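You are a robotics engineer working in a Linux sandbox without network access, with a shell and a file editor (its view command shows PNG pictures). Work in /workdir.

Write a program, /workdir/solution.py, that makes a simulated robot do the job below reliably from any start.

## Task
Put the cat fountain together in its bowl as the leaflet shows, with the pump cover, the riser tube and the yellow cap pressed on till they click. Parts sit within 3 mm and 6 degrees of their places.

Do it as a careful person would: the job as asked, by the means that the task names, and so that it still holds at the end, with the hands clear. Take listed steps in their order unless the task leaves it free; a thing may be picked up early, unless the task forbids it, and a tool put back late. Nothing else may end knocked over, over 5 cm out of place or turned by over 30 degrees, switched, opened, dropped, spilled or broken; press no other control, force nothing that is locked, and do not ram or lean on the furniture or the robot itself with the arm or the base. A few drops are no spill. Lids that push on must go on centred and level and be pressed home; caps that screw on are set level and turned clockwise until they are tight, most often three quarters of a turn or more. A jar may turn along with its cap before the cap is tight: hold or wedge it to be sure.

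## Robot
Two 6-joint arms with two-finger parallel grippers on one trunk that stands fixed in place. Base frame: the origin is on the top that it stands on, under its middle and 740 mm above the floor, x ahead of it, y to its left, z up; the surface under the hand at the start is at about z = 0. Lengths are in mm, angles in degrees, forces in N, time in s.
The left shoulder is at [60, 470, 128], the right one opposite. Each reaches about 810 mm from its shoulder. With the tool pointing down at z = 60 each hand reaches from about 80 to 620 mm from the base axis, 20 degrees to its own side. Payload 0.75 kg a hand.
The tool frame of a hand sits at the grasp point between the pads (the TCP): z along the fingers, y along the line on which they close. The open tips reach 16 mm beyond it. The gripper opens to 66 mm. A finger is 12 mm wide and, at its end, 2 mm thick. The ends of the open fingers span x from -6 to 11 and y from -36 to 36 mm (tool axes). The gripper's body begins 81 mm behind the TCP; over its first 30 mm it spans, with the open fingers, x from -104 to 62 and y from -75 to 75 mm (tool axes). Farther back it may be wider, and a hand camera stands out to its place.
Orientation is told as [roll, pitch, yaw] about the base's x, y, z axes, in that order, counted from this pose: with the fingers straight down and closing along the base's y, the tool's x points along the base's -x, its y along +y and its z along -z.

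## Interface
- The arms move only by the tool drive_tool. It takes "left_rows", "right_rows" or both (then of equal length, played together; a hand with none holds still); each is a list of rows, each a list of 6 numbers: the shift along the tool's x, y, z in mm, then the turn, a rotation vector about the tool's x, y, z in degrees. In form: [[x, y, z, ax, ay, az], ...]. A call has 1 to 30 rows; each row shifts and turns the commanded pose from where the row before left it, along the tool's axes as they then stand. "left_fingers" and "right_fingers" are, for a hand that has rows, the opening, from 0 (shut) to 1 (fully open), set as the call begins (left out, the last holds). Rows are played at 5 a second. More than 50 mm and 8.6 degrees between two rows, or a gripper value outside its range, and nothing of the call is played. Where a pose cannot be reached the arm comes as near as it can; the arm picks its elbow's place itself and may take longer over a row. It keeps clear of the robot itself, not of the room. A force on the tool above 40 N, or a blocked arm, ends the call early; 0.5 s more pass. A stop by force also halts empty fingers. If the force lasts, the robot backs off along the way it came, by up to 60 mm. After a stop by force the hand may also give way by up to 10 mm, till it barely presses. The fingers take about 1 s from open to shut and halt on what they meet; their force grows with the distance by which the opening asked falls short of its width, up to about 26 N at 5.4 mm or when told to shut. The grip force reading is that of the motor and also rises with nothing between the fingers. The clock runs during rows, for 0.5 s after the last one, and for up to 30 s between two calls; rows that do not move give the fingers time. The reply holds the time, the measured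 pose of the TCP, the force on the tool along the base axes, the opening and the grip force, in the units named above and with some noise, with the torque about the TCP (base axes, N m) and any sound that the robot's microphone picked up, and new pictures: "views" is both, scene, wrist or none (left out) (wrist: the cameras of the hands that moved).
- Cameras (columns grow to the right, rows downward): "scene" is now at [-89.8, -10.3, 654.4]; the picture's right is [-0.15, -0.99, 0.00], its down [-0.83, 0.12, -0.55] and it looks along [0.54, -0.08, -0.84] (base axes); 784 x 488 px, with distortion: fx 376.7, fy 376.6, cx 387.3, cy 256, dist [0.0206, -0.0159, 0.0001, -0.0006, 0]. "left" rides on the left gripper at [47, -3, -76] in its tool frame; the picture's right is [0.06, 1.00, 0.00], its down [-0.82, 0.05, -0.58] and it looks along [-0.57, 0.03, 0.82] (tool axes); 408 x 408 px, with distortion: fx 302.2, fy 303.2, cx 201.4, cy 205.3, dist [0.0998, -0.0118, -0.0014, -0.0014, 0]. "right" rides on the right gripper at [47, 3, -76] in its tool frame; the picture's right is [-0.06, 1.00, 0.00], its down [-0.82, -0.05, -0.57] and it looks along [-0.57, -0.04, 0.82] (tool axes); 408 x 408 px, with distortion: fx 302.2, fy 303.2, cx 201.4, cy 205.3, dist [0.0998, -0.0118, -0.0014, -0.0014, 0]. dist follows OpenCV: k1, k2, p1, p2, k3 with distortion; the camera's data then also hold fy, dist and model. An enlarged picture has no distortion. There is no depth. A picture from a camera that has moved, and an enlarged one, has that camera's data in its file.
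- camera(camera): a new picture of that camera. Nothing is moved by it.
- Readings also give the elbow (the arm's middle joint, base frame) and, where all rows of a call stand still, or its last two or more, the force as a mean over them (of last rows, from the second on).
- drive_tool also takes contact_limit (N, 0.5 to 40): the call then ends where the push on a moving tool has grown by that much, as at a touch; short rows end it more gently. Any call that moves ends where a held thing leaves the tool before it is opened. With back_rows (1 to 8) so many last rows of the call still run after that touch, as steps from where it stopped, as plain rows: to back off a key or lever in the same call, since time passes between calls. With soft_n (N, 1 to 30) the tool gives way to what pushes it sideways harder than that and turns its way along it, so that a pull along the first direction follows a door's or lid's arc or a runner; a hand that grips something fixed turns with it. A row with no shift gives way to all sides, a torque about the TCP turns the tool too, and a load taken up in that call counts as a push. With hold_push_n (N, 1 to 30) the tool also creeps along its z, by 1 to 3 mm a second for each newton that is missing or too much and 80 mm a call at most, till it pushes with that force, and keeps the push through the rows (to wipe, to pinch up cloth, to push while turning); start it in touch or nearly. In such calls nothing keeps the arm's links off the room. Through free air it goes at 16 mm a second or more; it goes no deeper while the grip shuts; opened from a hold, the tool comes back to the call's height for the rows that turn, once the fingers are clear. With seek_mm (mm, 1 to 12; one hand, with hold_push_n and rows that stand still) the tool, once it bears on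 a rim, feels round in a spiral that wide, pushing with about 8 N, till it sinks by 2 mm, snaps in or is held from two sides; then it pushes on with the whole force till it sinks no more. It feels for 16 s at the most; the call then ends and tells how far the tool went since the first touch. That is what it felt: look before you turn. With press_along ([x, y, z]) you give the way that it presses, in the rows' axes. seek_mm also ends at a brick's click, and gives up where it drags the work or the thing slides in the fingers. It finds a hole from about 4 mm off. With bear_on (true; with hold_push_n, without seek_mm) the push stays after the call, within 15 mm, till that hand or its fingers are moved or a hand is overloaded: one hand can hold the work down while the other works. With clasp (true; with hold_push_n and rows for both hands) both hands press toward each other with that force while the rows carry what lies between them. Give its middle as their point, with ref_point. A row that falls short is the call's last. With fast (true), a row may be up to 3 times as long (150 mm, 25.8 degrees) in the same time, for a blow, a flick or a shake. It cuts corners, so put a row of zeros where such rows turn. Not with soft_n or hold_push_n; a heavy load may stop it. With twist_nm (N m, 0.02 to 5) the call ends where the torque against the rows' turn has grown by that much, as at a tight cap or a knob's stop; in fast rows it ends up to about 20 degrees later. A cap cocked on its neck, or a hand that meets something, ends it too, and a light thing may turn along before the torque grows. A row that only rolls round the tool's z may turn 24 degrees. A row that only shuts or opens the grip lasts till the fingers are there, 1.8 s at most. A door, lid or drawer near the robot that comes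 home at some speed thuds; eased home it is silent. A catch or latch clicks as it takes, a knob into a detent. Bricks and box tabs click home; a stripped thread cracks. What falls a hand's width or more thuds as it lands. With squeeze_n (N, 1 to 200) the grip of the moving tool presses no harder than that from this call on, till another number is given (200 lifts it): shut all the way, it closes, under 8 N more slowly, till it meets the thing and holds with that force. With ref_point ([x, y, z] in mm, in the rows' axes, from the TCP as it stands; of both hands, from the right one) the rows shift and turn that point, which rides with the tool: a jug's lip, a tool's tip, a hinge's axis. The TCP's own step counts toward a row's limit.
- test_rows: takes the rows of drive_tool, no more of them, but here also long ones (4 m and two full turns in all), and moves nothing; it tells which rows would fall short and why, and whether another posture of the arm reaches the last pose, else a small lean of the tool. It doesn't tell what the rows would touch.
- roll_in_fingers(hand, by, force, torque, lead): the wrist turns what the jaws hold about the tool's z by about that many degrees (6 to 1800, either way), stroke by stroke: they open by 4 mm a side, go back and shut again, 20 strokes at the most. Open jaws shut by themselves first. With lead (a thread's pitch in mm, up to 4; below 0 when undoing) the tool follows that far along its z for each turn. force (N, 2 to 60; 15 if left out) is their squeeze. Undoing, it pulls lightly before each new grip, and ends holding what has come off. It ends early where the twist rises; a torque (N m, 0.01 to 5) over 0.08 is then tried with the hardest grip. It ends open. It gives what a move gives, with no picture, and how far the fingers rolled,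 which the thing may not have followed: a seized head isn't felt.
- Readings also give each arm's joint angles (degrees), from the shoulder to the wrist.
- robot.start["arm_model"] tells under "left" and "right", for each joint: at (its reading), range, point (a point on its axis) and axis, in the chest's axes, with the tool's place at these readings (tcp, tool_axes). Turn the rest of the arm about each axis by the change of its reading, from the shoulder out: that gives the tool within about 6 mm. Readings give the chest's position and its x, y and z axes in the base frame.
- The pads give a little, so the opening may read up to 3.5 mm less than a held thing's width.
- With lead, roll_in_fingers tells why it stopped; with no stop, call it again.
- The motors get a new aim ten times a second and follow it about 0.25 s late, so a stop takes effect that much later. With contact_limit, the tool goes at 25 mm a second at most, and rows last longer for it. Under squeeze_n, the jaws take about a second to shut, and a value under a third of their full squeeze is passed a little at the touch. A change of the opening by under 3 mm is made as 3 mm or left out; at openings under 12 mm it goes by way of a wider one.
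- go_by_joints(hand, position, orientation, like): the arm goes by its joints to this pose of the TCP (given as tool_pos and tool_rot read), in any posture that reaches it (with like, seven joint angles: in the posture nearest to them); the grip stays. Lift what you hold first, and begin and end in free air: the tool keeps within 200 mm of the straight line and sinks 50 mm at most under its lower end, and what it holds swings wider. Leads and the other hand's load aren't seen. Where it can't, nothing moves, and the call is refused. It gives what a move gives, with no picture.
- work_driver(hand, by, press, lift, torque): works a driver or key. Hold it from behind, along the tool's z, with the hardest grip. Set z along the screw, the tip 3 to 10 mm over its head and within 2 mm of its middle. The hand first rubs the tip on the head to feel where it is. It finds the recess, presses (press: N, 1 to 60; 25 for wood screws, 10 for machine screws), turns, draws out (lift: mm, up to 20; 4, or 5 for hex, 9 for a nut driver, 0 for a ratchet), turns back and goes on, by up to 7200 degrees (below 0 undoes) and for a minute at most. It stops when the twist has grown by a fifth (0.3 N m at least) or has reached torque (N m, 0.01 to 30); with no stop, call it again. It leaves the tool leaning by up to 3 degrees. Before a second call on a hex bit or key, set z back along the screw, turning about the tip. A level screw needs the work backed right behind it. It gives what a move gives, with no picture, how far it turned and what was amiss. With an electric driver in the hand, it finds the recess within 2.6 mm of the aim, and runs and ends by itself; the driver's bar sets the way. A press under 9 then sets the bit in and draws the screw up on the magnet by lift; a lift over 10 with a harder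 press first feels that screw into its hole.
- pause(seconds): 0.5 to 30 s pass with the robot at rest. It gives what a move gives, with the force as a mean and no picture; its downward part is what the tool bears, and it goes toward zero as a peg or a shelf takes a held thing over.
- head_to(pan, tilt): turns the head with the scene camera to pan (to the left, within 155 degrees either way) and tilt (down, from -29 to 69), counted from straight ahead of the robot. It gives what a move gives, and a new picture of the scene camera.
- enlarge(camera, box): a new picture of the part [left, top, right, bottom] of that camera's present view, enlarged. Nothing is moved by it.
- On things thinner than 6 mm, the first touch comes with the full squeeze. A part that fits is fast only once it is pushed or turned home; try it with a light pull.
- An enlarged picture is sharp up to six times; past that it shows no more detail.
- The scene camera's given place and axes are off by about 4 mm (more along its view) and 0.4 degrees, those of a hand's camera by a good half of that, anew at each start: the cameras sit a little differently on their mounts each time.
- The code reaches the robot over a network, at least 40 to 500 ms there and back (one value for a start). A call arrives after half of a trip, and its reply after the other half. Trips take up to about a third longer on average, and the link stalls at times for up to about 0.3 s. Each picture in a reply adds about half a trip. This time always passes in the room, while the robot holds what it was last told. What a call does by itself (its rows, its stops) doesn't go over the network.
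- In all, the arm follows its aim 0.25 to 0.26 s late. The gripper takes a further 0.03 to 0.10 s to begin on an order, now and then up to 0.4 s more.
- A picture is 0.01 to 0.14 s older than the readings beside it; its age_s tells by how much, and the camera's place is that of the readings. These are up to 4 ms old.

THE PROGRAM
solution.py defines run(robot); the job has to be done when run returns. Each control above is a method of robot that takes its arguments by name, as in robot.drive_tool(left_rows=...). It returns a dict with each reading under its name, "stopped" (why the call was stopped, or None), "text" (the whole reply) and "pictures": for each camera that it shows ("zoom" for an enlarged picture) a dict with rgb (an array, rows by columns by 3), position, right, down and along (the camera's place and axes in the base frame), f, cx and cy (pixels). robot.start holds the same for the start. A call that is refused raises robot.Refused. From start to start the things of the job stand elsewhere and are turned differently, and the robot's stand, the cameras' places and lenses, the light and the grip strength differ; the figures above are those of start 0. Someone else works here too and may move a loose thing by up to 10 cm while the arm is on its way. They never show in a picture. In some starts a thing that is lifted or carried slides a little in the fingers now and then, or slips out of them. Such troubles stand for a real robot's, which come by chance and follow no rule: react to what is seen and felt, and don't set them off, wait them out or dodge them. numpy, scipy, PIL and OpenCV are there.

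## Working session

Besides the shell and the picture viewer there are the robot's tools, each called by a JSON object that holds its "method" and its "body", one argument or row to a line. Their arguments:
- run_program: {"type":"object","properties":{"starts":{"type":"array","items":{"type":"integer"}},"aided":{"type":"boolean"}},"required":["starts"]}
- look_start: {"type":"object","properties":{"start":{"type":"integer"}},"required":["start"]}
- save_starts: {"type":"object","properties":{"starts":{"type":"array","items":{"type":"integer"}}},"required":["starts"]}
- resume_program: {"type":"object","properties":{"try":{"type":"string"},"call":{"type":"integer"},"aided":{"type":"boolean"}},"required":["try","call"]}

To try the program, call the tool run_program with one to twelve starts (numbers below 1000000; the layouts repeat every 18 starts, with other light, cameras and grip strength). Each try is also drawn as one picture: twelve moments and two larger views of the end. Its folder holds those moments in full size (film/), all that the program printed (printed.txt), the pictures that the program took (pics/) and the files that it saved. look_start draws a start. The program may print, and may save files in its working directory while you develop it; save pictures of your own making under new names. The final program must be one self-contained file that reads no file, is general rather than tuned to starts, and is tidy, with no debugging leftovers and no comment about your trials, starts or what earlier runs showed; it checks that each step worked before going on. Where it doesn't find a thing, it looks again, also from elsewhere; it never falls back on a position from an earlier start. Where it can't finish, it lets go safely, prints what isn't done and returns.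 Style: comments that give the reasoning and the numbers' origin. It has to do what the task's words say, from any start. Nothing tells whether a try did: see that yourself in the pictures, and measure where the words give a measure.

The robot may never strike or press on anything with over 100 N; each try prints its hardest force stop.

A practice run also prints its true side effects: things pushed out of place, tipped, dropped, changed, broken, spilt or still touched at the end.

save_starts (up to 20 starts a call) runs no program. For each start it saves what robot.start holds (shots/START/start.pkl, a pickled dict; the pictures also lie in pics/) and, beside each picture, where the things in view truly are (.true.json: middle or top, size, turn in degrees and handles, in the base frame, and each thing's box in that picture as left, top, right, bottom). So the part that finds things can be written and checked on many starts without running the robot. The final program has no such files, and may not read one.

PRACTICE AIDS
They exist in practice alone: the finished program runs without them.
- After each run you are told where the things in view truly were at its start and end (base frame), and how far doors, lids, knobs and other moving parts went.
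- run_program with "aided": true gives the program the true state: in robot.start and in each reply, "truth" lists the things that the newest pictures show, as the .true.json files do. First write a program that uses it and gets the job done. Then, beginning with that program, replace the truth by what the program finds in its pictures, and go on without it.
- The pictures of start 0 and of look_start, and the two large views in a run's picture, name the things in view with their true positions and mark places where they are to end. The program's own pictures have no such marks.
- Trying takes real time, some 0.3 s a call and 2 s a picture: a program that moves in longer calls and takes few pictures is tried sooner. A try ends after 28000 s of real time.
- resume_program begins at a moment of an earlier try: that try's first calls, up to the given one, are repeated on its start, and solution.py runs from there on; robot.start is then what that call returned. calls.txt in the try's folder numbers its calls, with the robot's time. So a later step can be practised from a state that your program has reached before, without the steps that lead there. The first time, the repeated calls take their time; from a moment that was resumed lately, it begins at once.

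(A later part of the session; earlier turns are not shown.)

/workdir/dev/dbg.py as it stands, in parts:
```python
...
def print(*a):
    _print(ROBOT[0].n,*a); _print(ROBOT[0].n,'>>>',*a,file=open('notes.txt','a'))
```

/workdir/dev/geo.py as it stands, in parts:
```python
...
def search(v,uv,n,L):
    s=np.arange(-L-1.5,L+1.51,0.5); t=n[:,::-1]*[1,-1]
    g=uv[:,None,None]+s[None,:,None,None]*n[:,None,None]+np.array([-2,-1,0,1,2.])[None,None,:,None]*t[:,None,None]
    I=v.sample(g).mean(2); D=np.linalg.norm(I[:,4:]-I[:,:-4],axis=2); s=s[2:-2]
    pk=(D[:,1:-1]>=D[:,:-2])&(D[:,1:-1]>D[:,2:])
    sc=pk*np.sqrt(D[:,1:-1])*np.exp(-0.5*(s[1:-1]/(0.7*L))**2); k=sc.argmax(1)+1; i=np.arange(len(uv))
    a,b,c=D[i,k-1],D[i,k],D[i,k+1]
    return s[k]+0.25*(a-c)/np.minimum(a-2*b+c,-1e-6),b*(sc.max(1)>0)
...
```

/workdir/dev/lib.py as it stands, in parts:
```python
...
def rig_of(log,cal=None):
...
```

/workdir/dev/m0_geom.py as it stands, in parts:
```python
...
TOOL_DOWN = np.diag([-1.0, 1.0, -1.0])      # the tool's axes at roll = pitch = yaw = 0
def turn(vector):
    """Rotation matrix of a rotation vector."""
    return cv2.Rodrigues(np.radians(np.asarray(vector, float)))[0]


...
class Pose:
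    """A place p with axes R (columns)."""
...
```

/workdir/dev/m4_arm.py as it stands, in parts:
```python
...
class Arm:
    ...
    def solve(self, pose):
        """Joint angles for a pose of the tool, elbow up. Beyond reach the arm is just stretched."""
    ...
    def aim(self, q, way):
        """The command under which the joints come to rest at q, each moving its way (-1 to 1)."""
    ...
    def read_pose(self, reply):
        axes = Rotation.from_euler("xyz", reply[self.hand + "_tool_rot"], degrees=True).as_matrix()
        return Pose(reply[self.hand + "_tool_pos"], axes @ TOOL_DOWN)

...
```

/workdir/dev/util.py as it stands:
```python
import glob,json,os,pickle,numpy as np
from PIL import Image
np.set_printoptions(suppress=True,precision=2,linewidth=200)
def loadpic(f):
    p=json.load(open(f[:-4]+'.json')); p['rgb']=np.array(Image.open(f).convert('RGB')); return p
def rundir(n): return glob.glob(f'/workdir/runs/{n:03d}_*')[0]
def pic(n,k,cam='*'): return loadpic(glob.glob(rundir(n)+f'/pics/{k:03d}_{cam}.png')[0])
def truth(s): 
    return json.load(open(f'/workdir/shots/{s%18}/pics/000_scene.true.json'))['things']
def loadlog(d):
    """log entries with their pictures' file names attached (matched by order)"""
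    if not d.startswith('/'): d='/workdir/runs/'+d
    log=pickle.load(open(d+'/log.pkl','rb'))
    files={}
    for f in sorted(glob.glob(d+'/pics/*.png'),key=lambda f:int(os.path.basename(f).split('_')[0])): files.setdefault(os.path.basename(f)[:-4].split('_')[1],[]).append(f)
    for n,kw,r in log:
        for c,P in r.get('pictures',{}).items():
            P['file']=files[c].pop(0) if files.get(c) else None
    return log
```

```bash
cd /workdir; sed -n '/PLAN foam/,$p' runs/020_start0/notes.txt | cut -c1-150
```

```text
131 PLAN foam sleeve right 0 0 [ 75. 16. 109. 0. 55. 2.] [55. 34. 76. 0. 70. -5.]
133 sight pump cover 0.75/429 d[-0.2 -0. -0.2 -0. 0.1 -0. ]
136 pick foam sleeve 0.91/414 d[-2. 0.7 -1.3 -0.1 -0. 0. ]
138 pick foam sleeve 0.87/360 d[ 0.4 -0.2 0.3 -0.1 -0. 0. ]
151 at grip [ 0.6 0.7 1.5 -0.3 0.2 -0.1]
152 width 2.9 5.8
154 2.7 [2.3 2.3 2.8 3.1 4.8 5. 5. 7.3 6.9 5. 3.7 3.4 2.7 2.5 2. 1.7 1.8 1.8 1.4 1.6 1.5 1.5 1.6 1.2]
154 hold foam sleeve 0.73/192 d[-0.1 0.7 1.2 0.4 -0.3 -0. ]
157 2.7 [2.6 2.7 2.9 3.5 3.9 5.1 5.2 7.1 6.8 4.9 4.5 3.4 3.6 2.8 2.8 2.6 2.6 2.3 1.8 1.6 1.6 1.8 1.6 1.5]
157 hold foam sleeve 0.71/192 d[-0.3 0.2 0.2 0. 0.3 -0. ]
165 lined up 0.58 6.2 [-1. -0.8 0.4 -0.3 0.9 -0.4]
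166 down 15.0 [ 0.1 1.8 21.8 0.1 -0.3 0. ] [-0.1 -0.1 6.2]
167 5.5 [2.2 2.2 2.3 2.7 2.3 2.5 2.3 2.4 2.4 2.6 2.4 2.3 2.5 2.6 2.3 2.2 3. 2.8 3.8 4. 5.5 4.7 4. 3.3]
167 hold foam sleeve 0.55/211 d[ 1. 0.4 2.5 -1.2 -5.3 0. ]
167 down [ 1.2 2.2 24.2 -1. -5.6 0. ]
171 check foam sleeve 0.27/331 d[-0.8 2.3 -0.9 2.1 -0.7 0. ]
171 PLAN riser tube left 16 30 [ 48. -15. 142. 6. 23. -9.] [61. 37. 63. -1. 50. 1.]
174 sight pump cover 0.65/178 d[-0.2 1.4 0.7 0.1 -0.1 0. ]
176 pick riser tube 0.68/130 d[-1.2 -1.5 1.4 -0.4 -0.5 -0. ]
178 pick riser tube 0.79/170 d[-0.3 0.6 -0.7 -0.1 -0.2 0. ]
181 at grip [-0.9 0. 0.3 0.3 0.9 0.2]
182 width 12.7 14.6
184 hold riser tube 0.81/113 d[-3.7 -1.9 0.8 -1.6 0.4 0. ]
186 hold riser tube 0.79/116 d[-0. 0.3 -1.3 -0.3 -0.6 -0. ]
200 lined up 0.92 6.9 [ 1.6 0.2 -0.4 0.3 -0.1 0. ]
201 down 0.0 [ 0.7 -0.6 2.5 -0.2 -0.1 -0. ] [ 0.6 -1.7 3.8]
202 hold riser tube 0.81/116 d[ 0.2 0.2 -0. -0.1 -0.1 0. ]
202 down [ 0.9 -0.4 2.5 -0.2 -0.3 -0. ]
204 press 10 [2.08, -3.26, 13.16] [-0.2 1.3 2.1 0.1 -0.1 -0. ] []
206 press 17 [1.98, -3.45, 20.01] [-2.9 6.4 1.1 1. 0.4 -0.1] ['heard: snap']
210 check riser tube 0.81/201 d[-0.3 1. 1. -0.6 -0.4 0. ]
210 PLAN filter carrier left 19 30 [ 40. 22. 107. 12. 22. -20.] [62. 38. 68. -5. 45. 9.]
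212 sight riser tube 0.72/159 d[-0.4 0.2 0.1 0.3 0.2 0. ]
214 pick filter carrier 0.53/385 d[-1.9 -1.1 1.3 1.1 -0.6 -0.1]
216 pick filter carrier 0.42/324 d[ 0.7 -0.9 -1.5 0. 0.3 -0.1]
222 at grip [-0.1 -0.4 0.1 -0.1 0.3 0.2]
223 width 26.8 28
225 hold filter carrier 0.58/204 d[-0.5 -1.6 -0.1 -0.8 0.5 0.1]
228 hold filter carrier 0.56/203 d[ 0.3 -0.8 -0.8 -0.1 -0.3 0. ]
242 lined up 1.22 4.3 [ 0.4 -1. -1. 0.2 -0. -0.1]
243 down 0.0 [ 1.9 -2.7 3.7 -1.1 -0.5 0.1] [ 3.7 -5.7 0.7]
244 hold filter carrier 0.31/214 d[ 1.3 -0.9 0.2 0.2 0.1 0.6]
244 down [ 3.2 -3.6 4. -0.8 -0.4 0.6]
248 check filter carrier 0.40/300 d[-0.1 0.6 -4.2 -0.3 -1.4 1.4]
248 PLAN filter cartridge left 19 25 [ 34. 19. 108. -20. 70. 139.] [ 63. 39. 64. 5. 53. -13.]
252 sight filter carrier 0.55/312 d[ 0.5 -0.7 -2.1 1. 1.4 0.8]
256 pick filter cartridge 0.79/167 d[-0.6 -3.1 0.1 0.2 -0.1 -0.2]
258 pick filter cartridge 0.65/187 d[ 0.2 0.1 -0.2 0.4 -0.1 -0. ]
262 at grip [ 0.2 -0.6 1.2 -0.4 0. -0.1]
263 width 6.9 8
265 hold filter cartridge 0.72/84 d[-0.2 1.1 0.6 0. -0.4 0.3]
269 hold filter cartridge 0.57/83 d[-1. 0.6 0.7 0.5 0.2 -0.2]
272 lined up 0.27 6.0 [-0.2 0.2 -1.8 0.2 0.4 0. ]
273 down 0.0 [ 0.6 -1.5 1.1 -0.3 -0.1 -0. ] [ 0.5 -0.4 1. ]
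274 hold filter cartridge 0.56/85 d[ 0.5 -0.5 -1.2 0.1 1. -0.2]
274 down [ 1.1 -2. -0.1 -0.3 0.8 -0.2]
278 check filter cartridge 0.59/229 d[ 1. -1.3 -0.1 -0.5 0.2 -0.6]
278 PLAN filter cartridge right 12 5 [-10. 25. 95. -2. 65. 160.] [ 48. 39. 61. 4. 77. -60.]
284 sight filter carrier 0.57/295 d[-1. -1.7 0.3 -1. 1.2 -1.6]
289 pick filter cartridge 0.59/223 d[-8.1 -5.2 1.2 -0.2 0.8 -1. ]
291 pick filter cartridge 0.71/176 d[-1.1 -0. 0.4 -0.9 -0.5 0.3]
293 at grip [ 0.4 0. 0.1 -0. 0.7 0.1]
294 width 6.9 8
296 hold filter cartridge 0.68/91 d[ 0.1 0.3 -1.1 0.4 -0.2 0.2]
301 hold filter cartridge 0.61/86 d[-0.2 0.6 0.1 -0.1 0.9 0.1]
315 lined up 1.4 5.8 [-1.6 -1.1 -5. -0.9 1.6 -0.1]
316 down 0.0 [ 1.8 0. -0.1 -0.2 0. 0. ] [0.5 1.8 0.5]
317 hold filter cartridge 0.71/87 d[-0.1 0.2 0.1 0.1 0.2 -0.4]
317 down [ 1.7 0.2 -0. -0.1 0.2 -0.4]
321 check filter cartridge 0.62/251 d[ 1.3 -0.2 0.5 1. 0.2 -0.5]
321 PLAN drinking dish right 0 0 [ 26. 20. 103. 0. 57. 5.] [52. 32. 70. 0. 79. 7.]
324 sight riser tube 0.63/208 d[-0.1 -1.5 -1.6 0.4 -1.1 0. ]
326 pick drinking dish 0.84/271 d[-4.5 -3.9 1.1 0.2 -0.4 -1. ]
328 pick drinking dish 0.77/230 d[ 0. -0.1 -0. 0.3 -0.3 0. ]
337 at grip [-1.1 -1.5 -0.9 -0.6 1.1 0. ]
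338 width 27.3 28
340 hold drinking dish 0.78/127 d[ 0.8 -1.1 -1.1 -0. -0.9 0.2]
343 hold drinking dish 0.75/127 d[ 0. -0.3 0.2 0. 0.1 -0. ]
357 lined up 2.28 4.3 [ 0.3 0.7 -5.7 -0.9 1.3 -0.2]
358 down 0.0 [ 2.3 0.1 0.2 -0.3 -0.2 -0.1] [1.6 1.8 0.3]
359 hold drinking dish 0.66/127 d[ 0.3 -0. 0.3 0.4 -0.2 0.1]
359 down [ 2.6 0.1 0.5 0.2 -0.4 -0. ]
363 check drinking dish 0.75/256 d[ 1.9 0.1 -0. 0.3 -1.1 -0.4]
364 PLAN flower right 1 0 [-11. -12. 147. 0. 45. 23.] [52. 30. 68. 0. 81. 7.]
366 sight riser tube 0.57/173 d[-0. -0.1 0.2 -0.2 0.5 0. ]
368 pick flower 0.73/342 d[-8.1 -0.2 0.7 0.4 -0.3 -1.5]
370 pick flower 0.67/443 d[-0. -0.5 0.1 0.3 -0.3 -0. ]
384 at grip [-2. 0.6 0.8 0.1 1.8 0.4]
385 width 23.0 24
387 hold flower 0.65/260 d[-0.2 -1.5 -0.5 0.1 -0.8 0.1]
389 hold flower 0.67/267 d[-0.1 0.1 -0.1 0. -0.1 -0. ]
403 lined up 2.31 6.7 [-0.2 -1.8 -7.8 -2.1 1.5 0.1]
404 down 0.0 [ 0.9 1.2 -0.2 -0. 0.2 -0. ] [ 0.4 -0.3 0.3]
405 hold flower 0.50/268 d[ 0.1 -0. 0.3 0.2 0.2 0. ]
405 down [ 1. 1.2 0.1 0.1 0.5 -0. ]
409 check flower 0.63/398 d[ 0.4 0.8 1.1 -0.2 0.3 0. ]
409 PLAN yellow cap right 1 0 [72. 43. 65. 0. 72. 16.] [52. 30. 66. 0. 84. 7.]
411 sight riser tube 0.49/134 d[-0.6 0.1 -0.2 -0.4 0.7 -0. ]
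413 pick yellow cap 0.89/239 d[ 0.8 -0.1 -1. 0.1 0. 0. ]
415 pick yellow cap 0.82/365 d[ 0.1 -0.2 -0.1 0.1 -0. 0. ]
429 at grip [-0.9 -1.5 -1.6 -0.9 0.9 -0.1]
430 width 22.1 23
432 hold yellow cap 0.04/215 d[ 3. -1.2 -2.1 -1. -1. -0. ]
432 >>> TROUBLE yellow cap the yellow cap does not sit in the fingers []
436 >>> [{'centre': [268.0, 11.0, 8.0], 'size': [23.0, 23.0, 16.0], 'yaw': 13.0, 'tilt': 180, 'foot_top_z': [0.0, 16.0]}]
436 >>> END the yellow cap does not sit in the fingers
```

```bash
cd /workdir/dev; cat > k9.py <<'EOF'
from lib import *
import sys
log=loadlog(sys.argv[1]); rig=rig_of(log); arm=rig.arms[0 if sys.argv[2]=='r' else 1]; h=arm.hand
cmd=None; q0=c0=np.zeros(6); every=int(sys.argv[5]) if len(sys.argv)>5 else 0
for k,(n,kw,r) in enumerate(log):
    if n=='go_by_joints' and kw['hand']==h: cmd=Pose(kw['position'],Rotation.from_euler('xyz',kw['orientation'],degrees=True).as_matrix()@TOOL_DOWN)
    if n=='drive_tool' and h+'_rows' in kw:
        for row in kw[h+'_rows']: cmd=cmd@Pose(row[:3],turn(row[3:]))
        q=arm.solve(arm.read_pose(r)); c=arm.solve(cmd)
        if int(sys.argv[3])<=k<=int(sys.argv[4]):
            if every:
                if len(kw[h+'_rows'])>=every: print(k,len(kw[h+'_rows']),q.round(),'cmd-rest',c-arm.aim(q,0.),[l[:80] for l in r['text'].split('\n') if ':' not in l or 'short' in l])
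            else: print(k,len(kw[h+'_rows']),'dq',q-q0,'dcmd',c-c0,'cmd-rest',c-arm.aim(q,0.))
        q0,c0=q,c
EOF
python3 k9.py 020_start0 r 20 440 12 | cut -c1-100; python3 k9.py 020_start0 r 388 404
```

```text
22 24 [54. 33. 73. -2. 72.  8.] cmd-rest [-0.03  0.22 -0.27  0.15 -0.15 -0.18] []
25 16 [ 47. -11. 131.  -3.  58.   2.] cmd-rest [-0.13 -0.19  0.16  0.27 -0.23 -0.26] []
38 16 [54. 33. 72. -2. 74.  8.] cmd-rest [ 0.06  0.03 -0.12 -0.02 -0.4  -0.19] []
56 17 [ 65.  -5. 125.  -2.  58. -36.] cmd-rest [ 0.26 -0.36  0.23 -0.09 -0.2   0.36] []
68 17 [54. 33. 71. -3. 74.  9.] cmd-rest [ 0.01 -0.06  0.22  0.2  -0.48  0.03] []
87 19 [ 21. -16. 136.  -2.  59.  -6.] cmd-rest [-0.07 -0.27  0.19  0.2  -0.27  0.07] []
106 20 [54. 33. 70. -3. 77.  8.] cmd-rest [ 0.08 -0.01  0.13  0.16 -0.37 -0.12] []
135 12 [ 77.  11. 103.  -2.  64.   3.] cmd-rest [ 0.01 -0.19  0.6   0.06 -0.6   0.1 ] []
155 13 [56. 32. 69. -2. 79. -5.] cmd-rest [ 0.2  -0.14  0.38 -0.22 -0.58  0.31] []
172 24 [  2. -22. 110.  -3.  90.   1.] cmd-rest [-0.35 -0.48  0.5   0.29 -0.67 -0.25] []
282 29 [ 50.  38.  49.   2.  89. -58.] cmd-rest [ 0.05 -0.49  1.08 -0.06 -0.78  0.11] []
286 30 [24. 29. 73. -1. 76. 39.] cmd-rest [-0.24 -0.86  0.63  0.03 -0.12  0.39] []
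287 30 [ -5.  21.  89.  -4.  72. 148.] cmd-rest [-0.32 -0.67  0.7   0.03 -0.3   0.51] []
297 30 [18. 28. 79. -1. 73. 60.] cmd-rest [ 0.17  0.43  0.08  0.07 -0.39 -0.38] []
298 30 [ 46.  36.  50.   3.  89. -47.] cmd-rest [ 0.33 -0.04  0.93  0.15 -1.03 -0.45] []
323 18 [54. 30. 58. -2. 89.  7.] cmd-rest [ 0.14 -0.12  0.33  0.04 -0.4   0.12] []
325 14 [28. 15. 98. -2. 65.  6.] cmd-rest [ 0.05 -0.32  0.67  0.06 -0.44  0.07] []
341 16 [54. 32. 56. -2. 93.  8.] cmd-rest [-0.03 -0.81  1.22  0.11 -0.88 -0.02] []
358 16 [54. 33. 68. -2. 79.  8.] cmd-rest [ 0.07 -0.3   0.95  0.3  -0.73 -0.11] []
367 25 [ -9. -21. 141.  -2.  58.  24.] cmd-rest [-0.37 -0.07  0.22  0.16 -0.31 -0.12] []
388 26 [55. 32. 56. -4. 92.  8.] cmd-rest [-0.01 -0.6   1.32  0.19 -0.94  0.08] []
412 12 [73. 40. 58. -2. 80. 16.] cmd-rest [-0.12 -0.33  0.83  0.04 -0.65  0.08] []
435 29 [  2. -22. 110.  -2.  90.   1.] cmd-rest [-0.14 -0.67  0.55  0.18 -0.5   0.06] []
388 26 dq [ 64.38  49.21 -88.54  -1.09  39.61 -16.74] dcmd [ 64.51  47.9  -87.71  -0.98  39.29 -16.28] cmd-rest [-0.01 -0.6   1.32  0.19 -0.94  0.08]
390 7 dq [-0.02  0.1   2.54  0.28 -2.78 -0.04] dcmd [-0.01  0.1   2.69  0.03 -2.7   0.03] cmd-rest [-0.01 -0.6   1.48 -0.07 -0.85  0.15]
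391 2 dq [-0.03 -0.14  0.25  0.13  1.49 -0.02] dcmd [ 0.    0.   -0.    0.07  1.54 -0.  ] cmd-rest [ 0.02 -0.46  1.22 -0.13 -0.8   0.17]
392 2 dq [-0.01 -0.02  0.02 -0.    0.   -0.01] dcmd [ 0.    0.    0.   -0.07 -0.37  0.  ] cmd-rest [ 0.03 -0.44  1.21 -0.2  -1.18  0.18]
393 2 dq [ 0.01  0.06 -0.12 -0.28 -0.5   0.04] dcmd [ 0.    0.   -0.   -0.05 -0.08 -0.  ] cmd-rest [ 0.02 -0.5   1.33  0.04 -0.75  0.13]
394 2 dq [ 0.03  0.07  0.09  0.01 -0.06  0.03] dcmd [0.   0.   0.   0.15 0.19 0.  ] cmd-rest [-0.01 -0.57  1.24  0.17 -0.5   0.1 ]
395 2 dq [-0.01 -0.02  0.05 -0.   -0.03 -0.  ] dcmd [ 0.    0.    0.   -0.17 -0.16 -0.  ] cmd-rest [-0.   -0.55  1.18  0.   -0.63  0.11]
396 2 dq [-0.04 -0.03  0.04  0.03  0.19 -0.05] dcmd [ 0.    0.    0.   -0.   -0.11 -0.  ] cmd-rest [ 0.03 -0.52  1.14 -0.03 -0.93  0.15]
397 2 dq [ 0.01  0.02 -0.05  0.    0.03  0.  ] dcmd [0.   0.   0.   0.03 0.08 0.  ] cmd-rest [ 0.03 -0.54  1.19 -0.   -0.89  0.15]
398 2 dq [-0.   -0.09  0.15 -0.03 -0.26  0.01] dcmd [ 0.    0.    0.    0.   -0.01  0.  ] cmd-rest [ 0.03 -0.45  1.05  0.03 -0.63  0.14]
399 2 dq [ 0.   -0.02  0.03 -0.01 -0.11  0.01] dcmd [ 0.   -0.    0.   -0.03 -0.09  0.  ] cmd-rest [ 0.03 -0.43  1.02  0.01 -0.61  0.13]
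400 2 dq [0. 0. 0. 0. 0. 0.] dcmd [-0.    0.   -0.   -0.01 -0.03 -0.  ] cmd-rest [ 0.03 -0.43  1.02  0.   -0.64  0.13]
401 2 dq [0. 0. 0. 0. 0. 0.] dcmd [ 0.   -0.    0.   -0.   -0.06  0.  ] cmd-rest [ 0.03 -0.43  1.02  0.   -0.7   0.13]
402 2 dq [-0.01  0.01 -0.02 -0.    0.01 -0.01] dcmd [-0.    0.   -0.    0.   -0.06 -0.  ] cmd-rest [ 0.04 -0.45  1.04  0.   -0.77  0.14]
403 5 dq [-0.03  1.75 -0.15  0.01 -0.09 -0.03] dcmd [ 0.    2.32 -0.   -0.    0.   -0.  ] cmd-rest [ 0.07  0.14  1.19 -0.01 -0.68  0.17]
404 10 dq [ 0.   -1.04  5.79  0.25 -7.1   0.21] dcmd [-0.   -1.61  5.69  0.08 -7.24  0.14] cmd-rest [ 0.07 -0.43  1.09 -0.17 -0.82  0.1 ]
```

```bash
cd /workdir; for s in 1 2; do grep -E "PLAN|lined|down|press|check|>>>|at grip" runs/020_start$s/notes.txt | grep -v "hold" | cut -c1-110; done
```

```text
22 PLAN pump right 1 0 [ 89. 9. 121. 0. 50. -23.] [60. 41. 64. 0. 74. -0.]
33 at grip [-0.1 1.4 0.4 0.3 -0.1 0.2]
43 lined up 0.28 4.1 [-0.8 0.1 -1.9 -0. 0.4 -0.2]
44 down 0.0 [ 0.1 0.9 -0.7 -0. -0.2 0.1] [1.1 2. 0.1]
45 down [ 0.1 0.8 -0.8 -0.1 -0.3 0.1]
49 check pump 0.68/435 d[-0. 1. -0.9 -0.1 -0.2 -0. ]
50 PLAN impeller right 2 0 [ 75. 39. 69. 0. 71. -61.] [60. 41. 63. 0. 76. -0.]
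62 at grip [-0.5 -1.6 -0.7 -0.2 -0. 0. ]
77 lined up 0.26 4.0 [-0.2 1.3 0.2 0.2 -0.2 0.1]
78 down 7.6 [-0.8 -1. 7.7 -0. 0.1 0.1] [0.1 0.4 1. ]
79 down [-0.9 -0.8 7.7 0.2 -0.3 0.2]
83 check impeller 0.52/386 d[-0.7 -1.1 1. 1. -0.5 0.1]
83 PLAN pump cover right 0 0 [ 63. 3. 130. 0. 47. -6.] [60. 41. 63. 0. 76. -0.]
97 at grip [ 0.4 0.4 0.6 -0.1 -0.2 0.4]
108 lined up 0.3 6.2 [ 0.3 0.5 -0.3 -0.1 -0.2 0.1]
109 down 0.0 [-0. 0. 1.7 0.3 -0.3 -0. ] [0.9 1.2 4.6]
110 down [ 0.1 0. 1.6 0.2 -0.2 -0. ]
112 press 10 [2.14, 3.29, 14.52] [-0.1 -0.4 1.7 0.5 -0.3 -0. ] []
114 press 17 [2.24, 3.12, 19.55] [-0.3 -0.5 1.8 0.9 -0.7 0. ] []
116 press 24 [2.63, 3.16, 20.47] [-1.1 -1.3 -2.1 1. -0.6 -0. ] ['heard: snap']
120 check pump cover 0.76/449 d[-0.9 -0.6 0.3 -0.1 0.1 0. ]
121 PLAN foam sleeve left 3 0 [104. 8. 121. -0. 51. -30.] [ 63. 41. 64. -0. 76. -57.]
132 at grip [ 0.1 -0.7 0.2 -0.1 0.3 0.4]
150 lined up 0.66 8.7 [ 0.6 -1.1 0.3 0.2 0.3 0. ]
151 down 15.4 [ 1.3 -2.5 26.1 -0.8 -0.7 0. ] [-1.4 2.4 5.6]
152 down [ 1.6 -3. 27.3 -1. -1. 0. ]
156 check foam sleeve 0.88/392 d[ 0.7 -0.3 0.6 -0.1 -0.1 -0. ]
156 PLAN riser tube left 6 10 [ 52. -17. 138. -1. 48. 3.] [61. 35. 62. -0. 73. 1.]
164 at grip [-0.2 0. -0.6 0.5 0.6 0. ]
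177 lined up 0.13 5.7 [ 0.8 0.1 -3.5 0.7 0.2 -0. ]
178 down 0.0 [ 1. -0.9 2.4 -0.3 -0.3 0. ] [-0.8 1.6 1. ]
179 down [-0.3 0.7 1.8 0.9 1. 0. ]
181 press 10 [-0.65, -0.34, 11.57] [-0.5 2.3 2.3 1.3 1.1 0. ] []
183 press 17 [-0.13, -0.56, 17.65] [-1.5 3.7 1.7 1.9 1.2 -0. ] ['heard: snap']
187 check riser tube 0.75/234 d[ 0.6 0. 1.2 -0.3 -0.2 -0. ]
187 PLAN filter carrier left 8 10 [ 40. 19. 106. 11. 49. -61.] [61. 36. 66. -0. 68. 1.]
198 at grip [-0.1 0.4 -0.4 0.2 0.5 0.2]
210 lined up 0.68 4.1 [-0.7 0.1 -4.4 0.8 0.6 -0. ]
211 down 0.0 [ 0.2 0.4 -3.8 0.2 -0. 0. ] [ 1.2 -2.5 -1.1]
212 down [ 0.6 -0.8 -5.1 -0.8 -0.2 0.6]
216 check filter carrier 0.61/166 d[-0.3 0.7 -5.4 -0.1 -0.2 0.1]
216 PLAN filter cartridge left 13 10 [ 9. 5. 126. 13. 45. -72.] [56. 36. 66. 1. 68. -4.]
228 at grip [ 2.3 0.4 1.3 0.1 -0.6 0.1]
245 lined up 0.56 5.7 [-0.8 0.7 -3.4 0.5 0.3 -0.1]
246 down 0.0 [ 0.6 0.1 -1.8 -0.2 -0.3 0.2] [ 1. -1.9 1.1]
247 down [ 0.2 -0.2 -0.7 -1.4 -0.1 0.3]
251 check filter cartridge 0.62/225 d[-0. 0.4 -0.3 -0.7 -1.4 0.6]
251 PLAN filter cartridge right 10 0 [ 10. 17. 107. 0. 55. 68.] [ 62. 30. 76. 0. 74. -58.]
266 at grip [ 1.4 0.6 2.7 0.3 -0.8 -0.2]
277 lined up 0.58 5.2 [ 0.2 0.7 -0.1 -0.1 0.3 -0. ]
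278 down 0.0 [-0. 0.1 -0.7 0.2 -0. -0. ] [1.5 2.7 2.9]
279 down [ 0.1 0.1 -0.6 -0.6 -0.6 -0.3]
283 check filter cartridge 0.69/242 d[ 0.9 -1.7 5. -1.4 0.7 -0.2]
283 PLAN drinking dish right 4 5 [ 41. 17. 108. -1. 50. 12.] [60. 34. 65. 0. 75. -1.]
293 at grip [ 0.6 -0. 0.3 -0.2 -0.1 0.3]
306 lined up 0.32 3.0 [ 0.4 -0.8 -4.2 -1. 0.3 0. ]
307 down 0.0 [-0.9 -1.1 -1.5 -0.3 0. 0.1] [ 0.3 0.4 -0.9]
308 down [-0.5 -0.7 -1.8 0.4 -0.4 -0. ]
312 check drinking dish 0.85/235 d[-1.3 -1.4 -0.7 0.2 -0.1 -0.3]
314 PLAN flower right 6 0 [ 81. -27. 159. 0. 48. -9.] [59. 39. 54. 0. 87. -1.]
323 at grip [-0.2 0.2 0.3 -0.7 -0.1 0.4]
336 lined up 0.45 7.4 [-0.1 -0.5 -5.4 -0.9 0.7 0.2]
337 down 0.0 [ 0.6 -0.1 0.3 0.2 -0.2 -0.1] [ 0. -0.2 -0.2]
338 down [ 0.6 0. 0.2 0.3 -0. -0.1]
342 check flower 0.69/398 d[ 0.4 -0.1 1.1 -0.2 0.3 -0.1]
343 PLAN yellow cap left 7 10 [ 8. -16. 152. -2. 34. 6.] [61. 35. 58. -0. 77. 1.]
359 at grip [-0.1 0.7 -1. 0.4 0.3 -0.2]
368 lined up 0.48 4.3 [ 0.9 -1.4 0.4 -0.2 -0.2 -0.1]
369 down 0.0 [ 0.6 0.1 0.4 -0.2 -0.3 0.1] [-2.2 1.4 1.1]
370 down [ 0.7 0.4 0.5 -0.1 -0.3 0.1]
372 press 10 [1.51, -2.88, 14.92] [ 0.2 0.2 0.6 -0.1 -0.3 0.1] []
374 press 17 [1.91, -4.67, 19.03] [ 0.1 0.6 -0.8 -0. -0.4 0. ] ['heard: snap']
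378 check yellow cap 0.88/345 d[ 0.6 -0.2 -0.9 -0.2 -0.2 0. ]
22 PLAN pump right 0 0 [ 85. -1. 134. 0. 47. 5.] [67. 28. 88. 0. 64. 7.]
37 at grip [ 0.5 0.8 0. -0.3 0.2 0.1]
48 lined up 0.3 4.1 [-0.4 -0.3 -3.3 -0.6 0.4 -0.1]
49 down 0.0 [ 0.5 0.3 -0.9 -0.1 0. 0.1] [ 0.5 0.9 -0.6]
50 down [ 0.6 0.5 -1.1 -0.2 -0. 0.1]
54 check pump 0.65/441 d[ 0.6 0.7 -1.2 -0.1 -0.3 -0. ]
54 PLAN impeller right 1 0 [ 52. 40. 69. 0. 72. -44.] [67. 27. 88. 0. 65. 7.]
64 at grip [ 0.1 -0.5 -0.5 -0.4 0. 0.2]
77 lined up 0.52 4.5 [ 0.5 0.3 -0.7 -0.2 0.1 -0.1]
78 down 7.8 [ 0.4 0.4 11.1 0.1 -0.1 -0.1] [ 0.5 -1.2 3.5]
79 down [ 0.6 0.6 11.4 0.2 0.2 -0.5]
83 check impeller 0.47/413 d[ 0.2 0.2 1.2 0.9 -0.7 1.9]
84 PLAN pump cover right 1 0 [101. -15. 151. 0. 44. 4.] [67. 27. 87. 0. 66. 7.]
95 at grip [ 0. 1.1 0.6 -0.1 0.3 -0.4]
105 lined up 0.42 4.3 [-0.5 0. -2.2 -0.4 0.4 -0.1]
106 down 0.0 [-0.2 0.4 1.6 -0. -0. -0.2] [-1.2 -2.2 4.3]
107 down [-0.1 0.5 1.5 0. -0.1 -0.2]
109 press 10 [-0.26, -0.34, 13.54] [-0.2 -0.2 1.6 -0. -0.2 -0.2] []
111 press 17 [-0.13, 1.5, 20.5] [-0.4 -0.6 0.3 0. -0.2 -0.1] ['heard: snap']
115 check pump cover 0.69/451 d[-0.6 -0.2 0.4 -0. 0.1 0. ]
116 PLAN foam sleeve left 2 0 [ 90. -4. 136. -0. 48. -1.] [69. 40. 65. -0. 75. 39.]
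128 at grip [ 0.4 -0.8 -0.3 0.2 0.1 -0.1]
137 lined up 0.41 4.4 [-0.3 -0.5 -1.7 0.3 0.2 -0.1]
138 down 12.9 [ 1.5 -1.8 18.2 -0.6 -0.2 0. ] [-0.7 0.6 4.4]
139 down [ 1.8 -1.3 24.5 -2.4 2. 0.1]
143 check foam sleeve 0.35/394 d[-1.4 1.4 4.8 0.4 0.5 -0. ]
143 PLAN riser tube left 5 10 [ 69. -6. 128. -1. 48. 5.] [71. 33. 65. 1. 72. -4.]
152 at grip [ 0.2 -1.1 -0. 0.2 -0. -0. ]
161 lined up 0.21 5.6 [-0.5 -0. -4.7 0.5 0.2 -0. ]
162 down 0.0 [ 0.2 -1.4 1.8 -0.4 -0.2 -0.1] [-0.3 -0.4 4.3]
163 down [ 0.2 -0.1 2.1 0.8 -0.3 -0.1]
165 press 10 [-0.19, -0.46, 14.47] [-0.1 0.9 2.6 0.9 -0.3 -0. ] []
167 press 17 [1.07, -2.39, 19.88] [-0.5 2.2 2.3 1.2 -0.2 -0. ] []
169 press 24 [1.67, -3.84, 24.56] [-0.9 4.6 0.6 1.6 -0.1 -0.1] ['heard: snap']
173 check riser tube 0.75/228 d[-0.5 1.9 1.1 -0.3 -0.1 0. ]
173 PLAN filter carrier left 7 10 [ 54. 17. 110. -10. 47. 55.] [71. 34. 70. 1. 66. -4.]
183 at grip [ 0.4 -1.5 0.7 -0.3 0.1 0.1]
196 lined up 0.36 1.3 [-0.4 1. -5.6 1.1 0.2 -0.1]
197 down 0.0 [-0.9 -1.2 -3. -0. 0.1 -0.1] [ 0.7 -3.8 -1.3]
198 down [-0.3 -3. -4.1 0.4 0.5 -0.1]
202 check filter carrier 0.62/161 d[-0.8 -0.1 -5.6 -0.1 -0.4 0.5]
202 PLAN filter cartridge left 8 5 [ 16. 24. 97. -3. 63. 150.] [76. 38. 63. -0. 75. 1.]
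215 at grip [-0.1 0.4 -0.5 0.5 0.4 -0.2]
225 lined up 0.25 5.4 [-0.5 -0.2 -6. 0.7 0.4 -0.1]
226 down 0.0 [ 0.5 -0.4 0.1 -0.3 -0.2 -0.1] [ 1.3 -1.6 1.1]
227 down [ 0.9 -1.2 -0.8 -0. 0.5 -0.1]
231 check filter cartridge 0.58/224 d[ 2. 1.4 1.7 0.4 -0.5 -0. ]
231 PLAN filter cartridge right 11 5 [ -8. -1. 133. -6. 49. 117.] [ 64. 33. 72. -3. 79. 139.]
246 at grip [ 1.2 -0.2 -0.9 0.3 0. -0.1]
259 lined up 0.37 7.1 [ 1.2 0.6 -1.7 -0.4 0.1 0.1]
260 down 0.0 [ 0.8 -0. -0.8 0.1 -0.1 0. ] [ 0.4 -1.4 -0.4]
261 down [ 0.8 -0.5 -0.1 -1.1 0.4 0.3]
265 check filter cartridge 0.59/234 d[-1.6 2.7 5.4 0.9 -1.4 -0.4]
265 PLAN drinking dish right 1 0 [ 46. 4. 127. 0. 49. -14.] [68. 24. 83. 0. 74. -8.]
276 at grip [ 1.3 1.2 -0.7 0.1 -0.2 0.2]
287 lined up 0.41 3.1 [ 0. 1.1 -1.4 -0. 0.4 -0.2]
288 down 0.0 [ 1.3 -0.7 3.2 0.1 0. -0.2] [-1. -2.4 8. ]
289 down [ 1.7 -0. 2.6 -0.2 0.1 -0.1]
293 check drinking dish 0.68/244 d[ 1.5 0.6 1.5 0.2 0. -0.2]
294 PLAN flower right 1 0 [ 65. -17. 151. 0. 46. 10.] [68. 23. 81. 0. 76. -8.]
304 at grip [ 0.2 0.2 -0.4 -0.3 0.5 -0.5]
323 lined up 1.67 4.9 [ 0.3 0.8 -2.3 -0.3 0.4 0.1]
324 down 0.0 [ 0.5 -0.8 -1. -0.2 0.1 0.2] [-1. -1.6 -0.9]
325 >>> TROUBLE flower the flower does not sit in the fingers []
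329 >>> [{'centre': [236.0, -48.0, 97.0], 'size': [55.0, 49.0, 18.0], 'yaw': -156.0, 'tilt': 0, 'foot_top_z': 
329 >>> END the flower does not sit in the fingers
```

View /workdir/runs/020_start1/film.png

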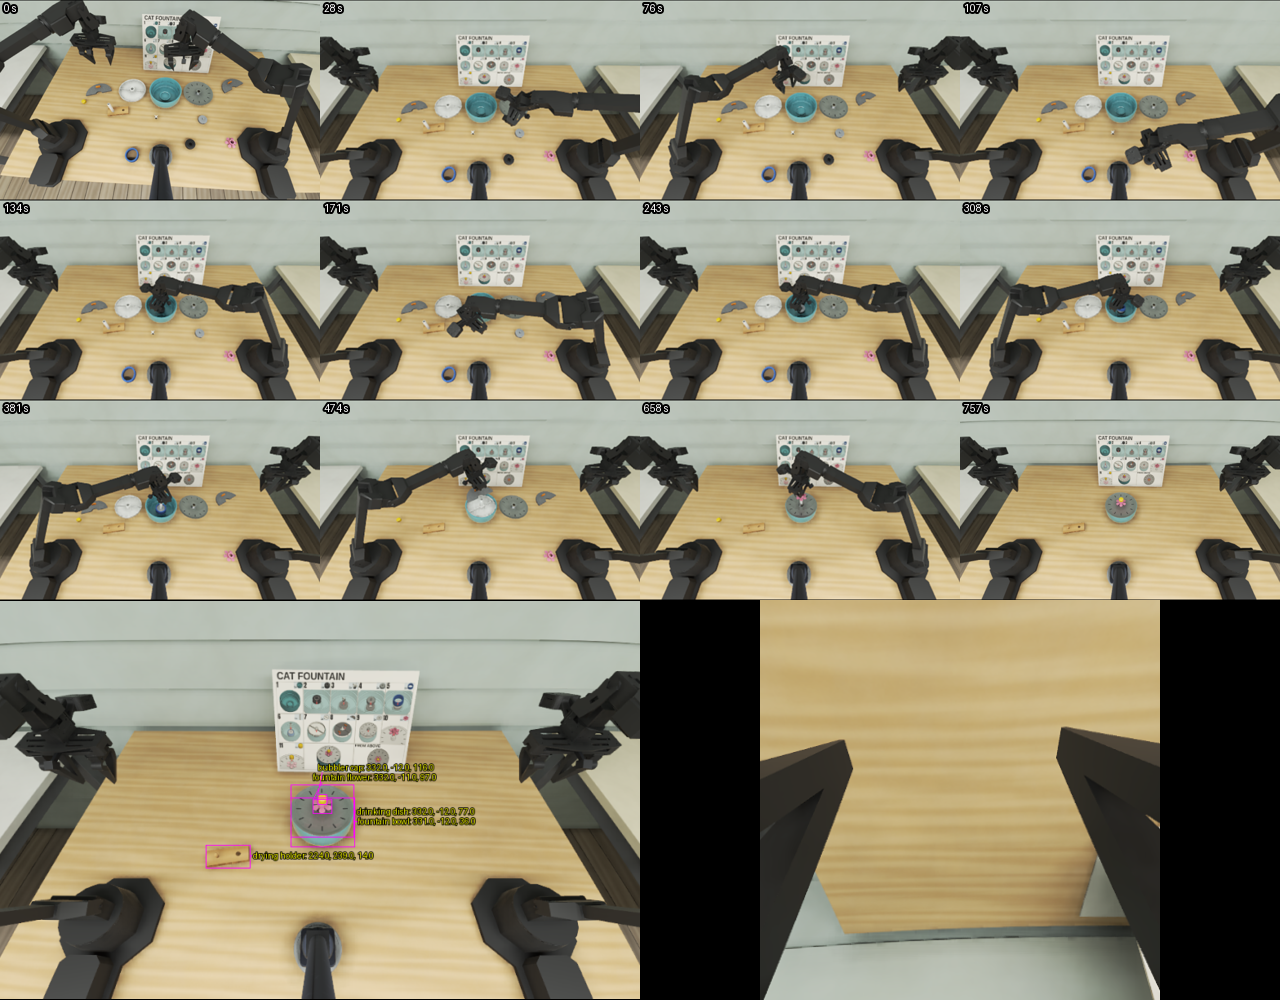

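```bash
cd /workdir/dev; cat > pickfits.py <<'EOF'
import sys,glob,cv2,re,numpy as np
# pickfits.py rundir:call,call ... -> the overlays of those calls
out=[]
for a in sys.argv[1:]:
    d,calls=a.split(':'); d=glob.glob('/workdir/runs/'+d)[0]; T=[]
    for f in sorted(glob.glob(d+'/fits*.jpg'),key=lambda f:int(f.split('fits')[-1][:-4])):
        im=cv2.imread(f); T+=[im[r:r+300,c:c+300] for r in range(0,im.shape[0],300) for c in range(0,im.shape[1],300)]
    N=[int(l.split()[0]) for l in open(d+'/notes.txt') if re.search(r' \d\.\d\d/\d+ d',l)]
    for c in calls.split(','):
        lo,hi=map(int,c.split('-')) if '-' in c else (int(c),int(c))
        out+=[T[k] for k,n in enumerate(N) if lo<=n<=hi]
k=min(5,len(out)); out+=[out[0]*0]*(-len(out)%k)
cv2.imwrite('/workdir/pics/a.png',np.vstack([np.hstack(out[r:r+k]) for r in range(0,len(out),k)]))
EOF
python3 pickfits.py 020_start0:157-174,432 020_start1:140-160,279-286 020_start2:139-146,261-268,325
```

```text
(no output)
```

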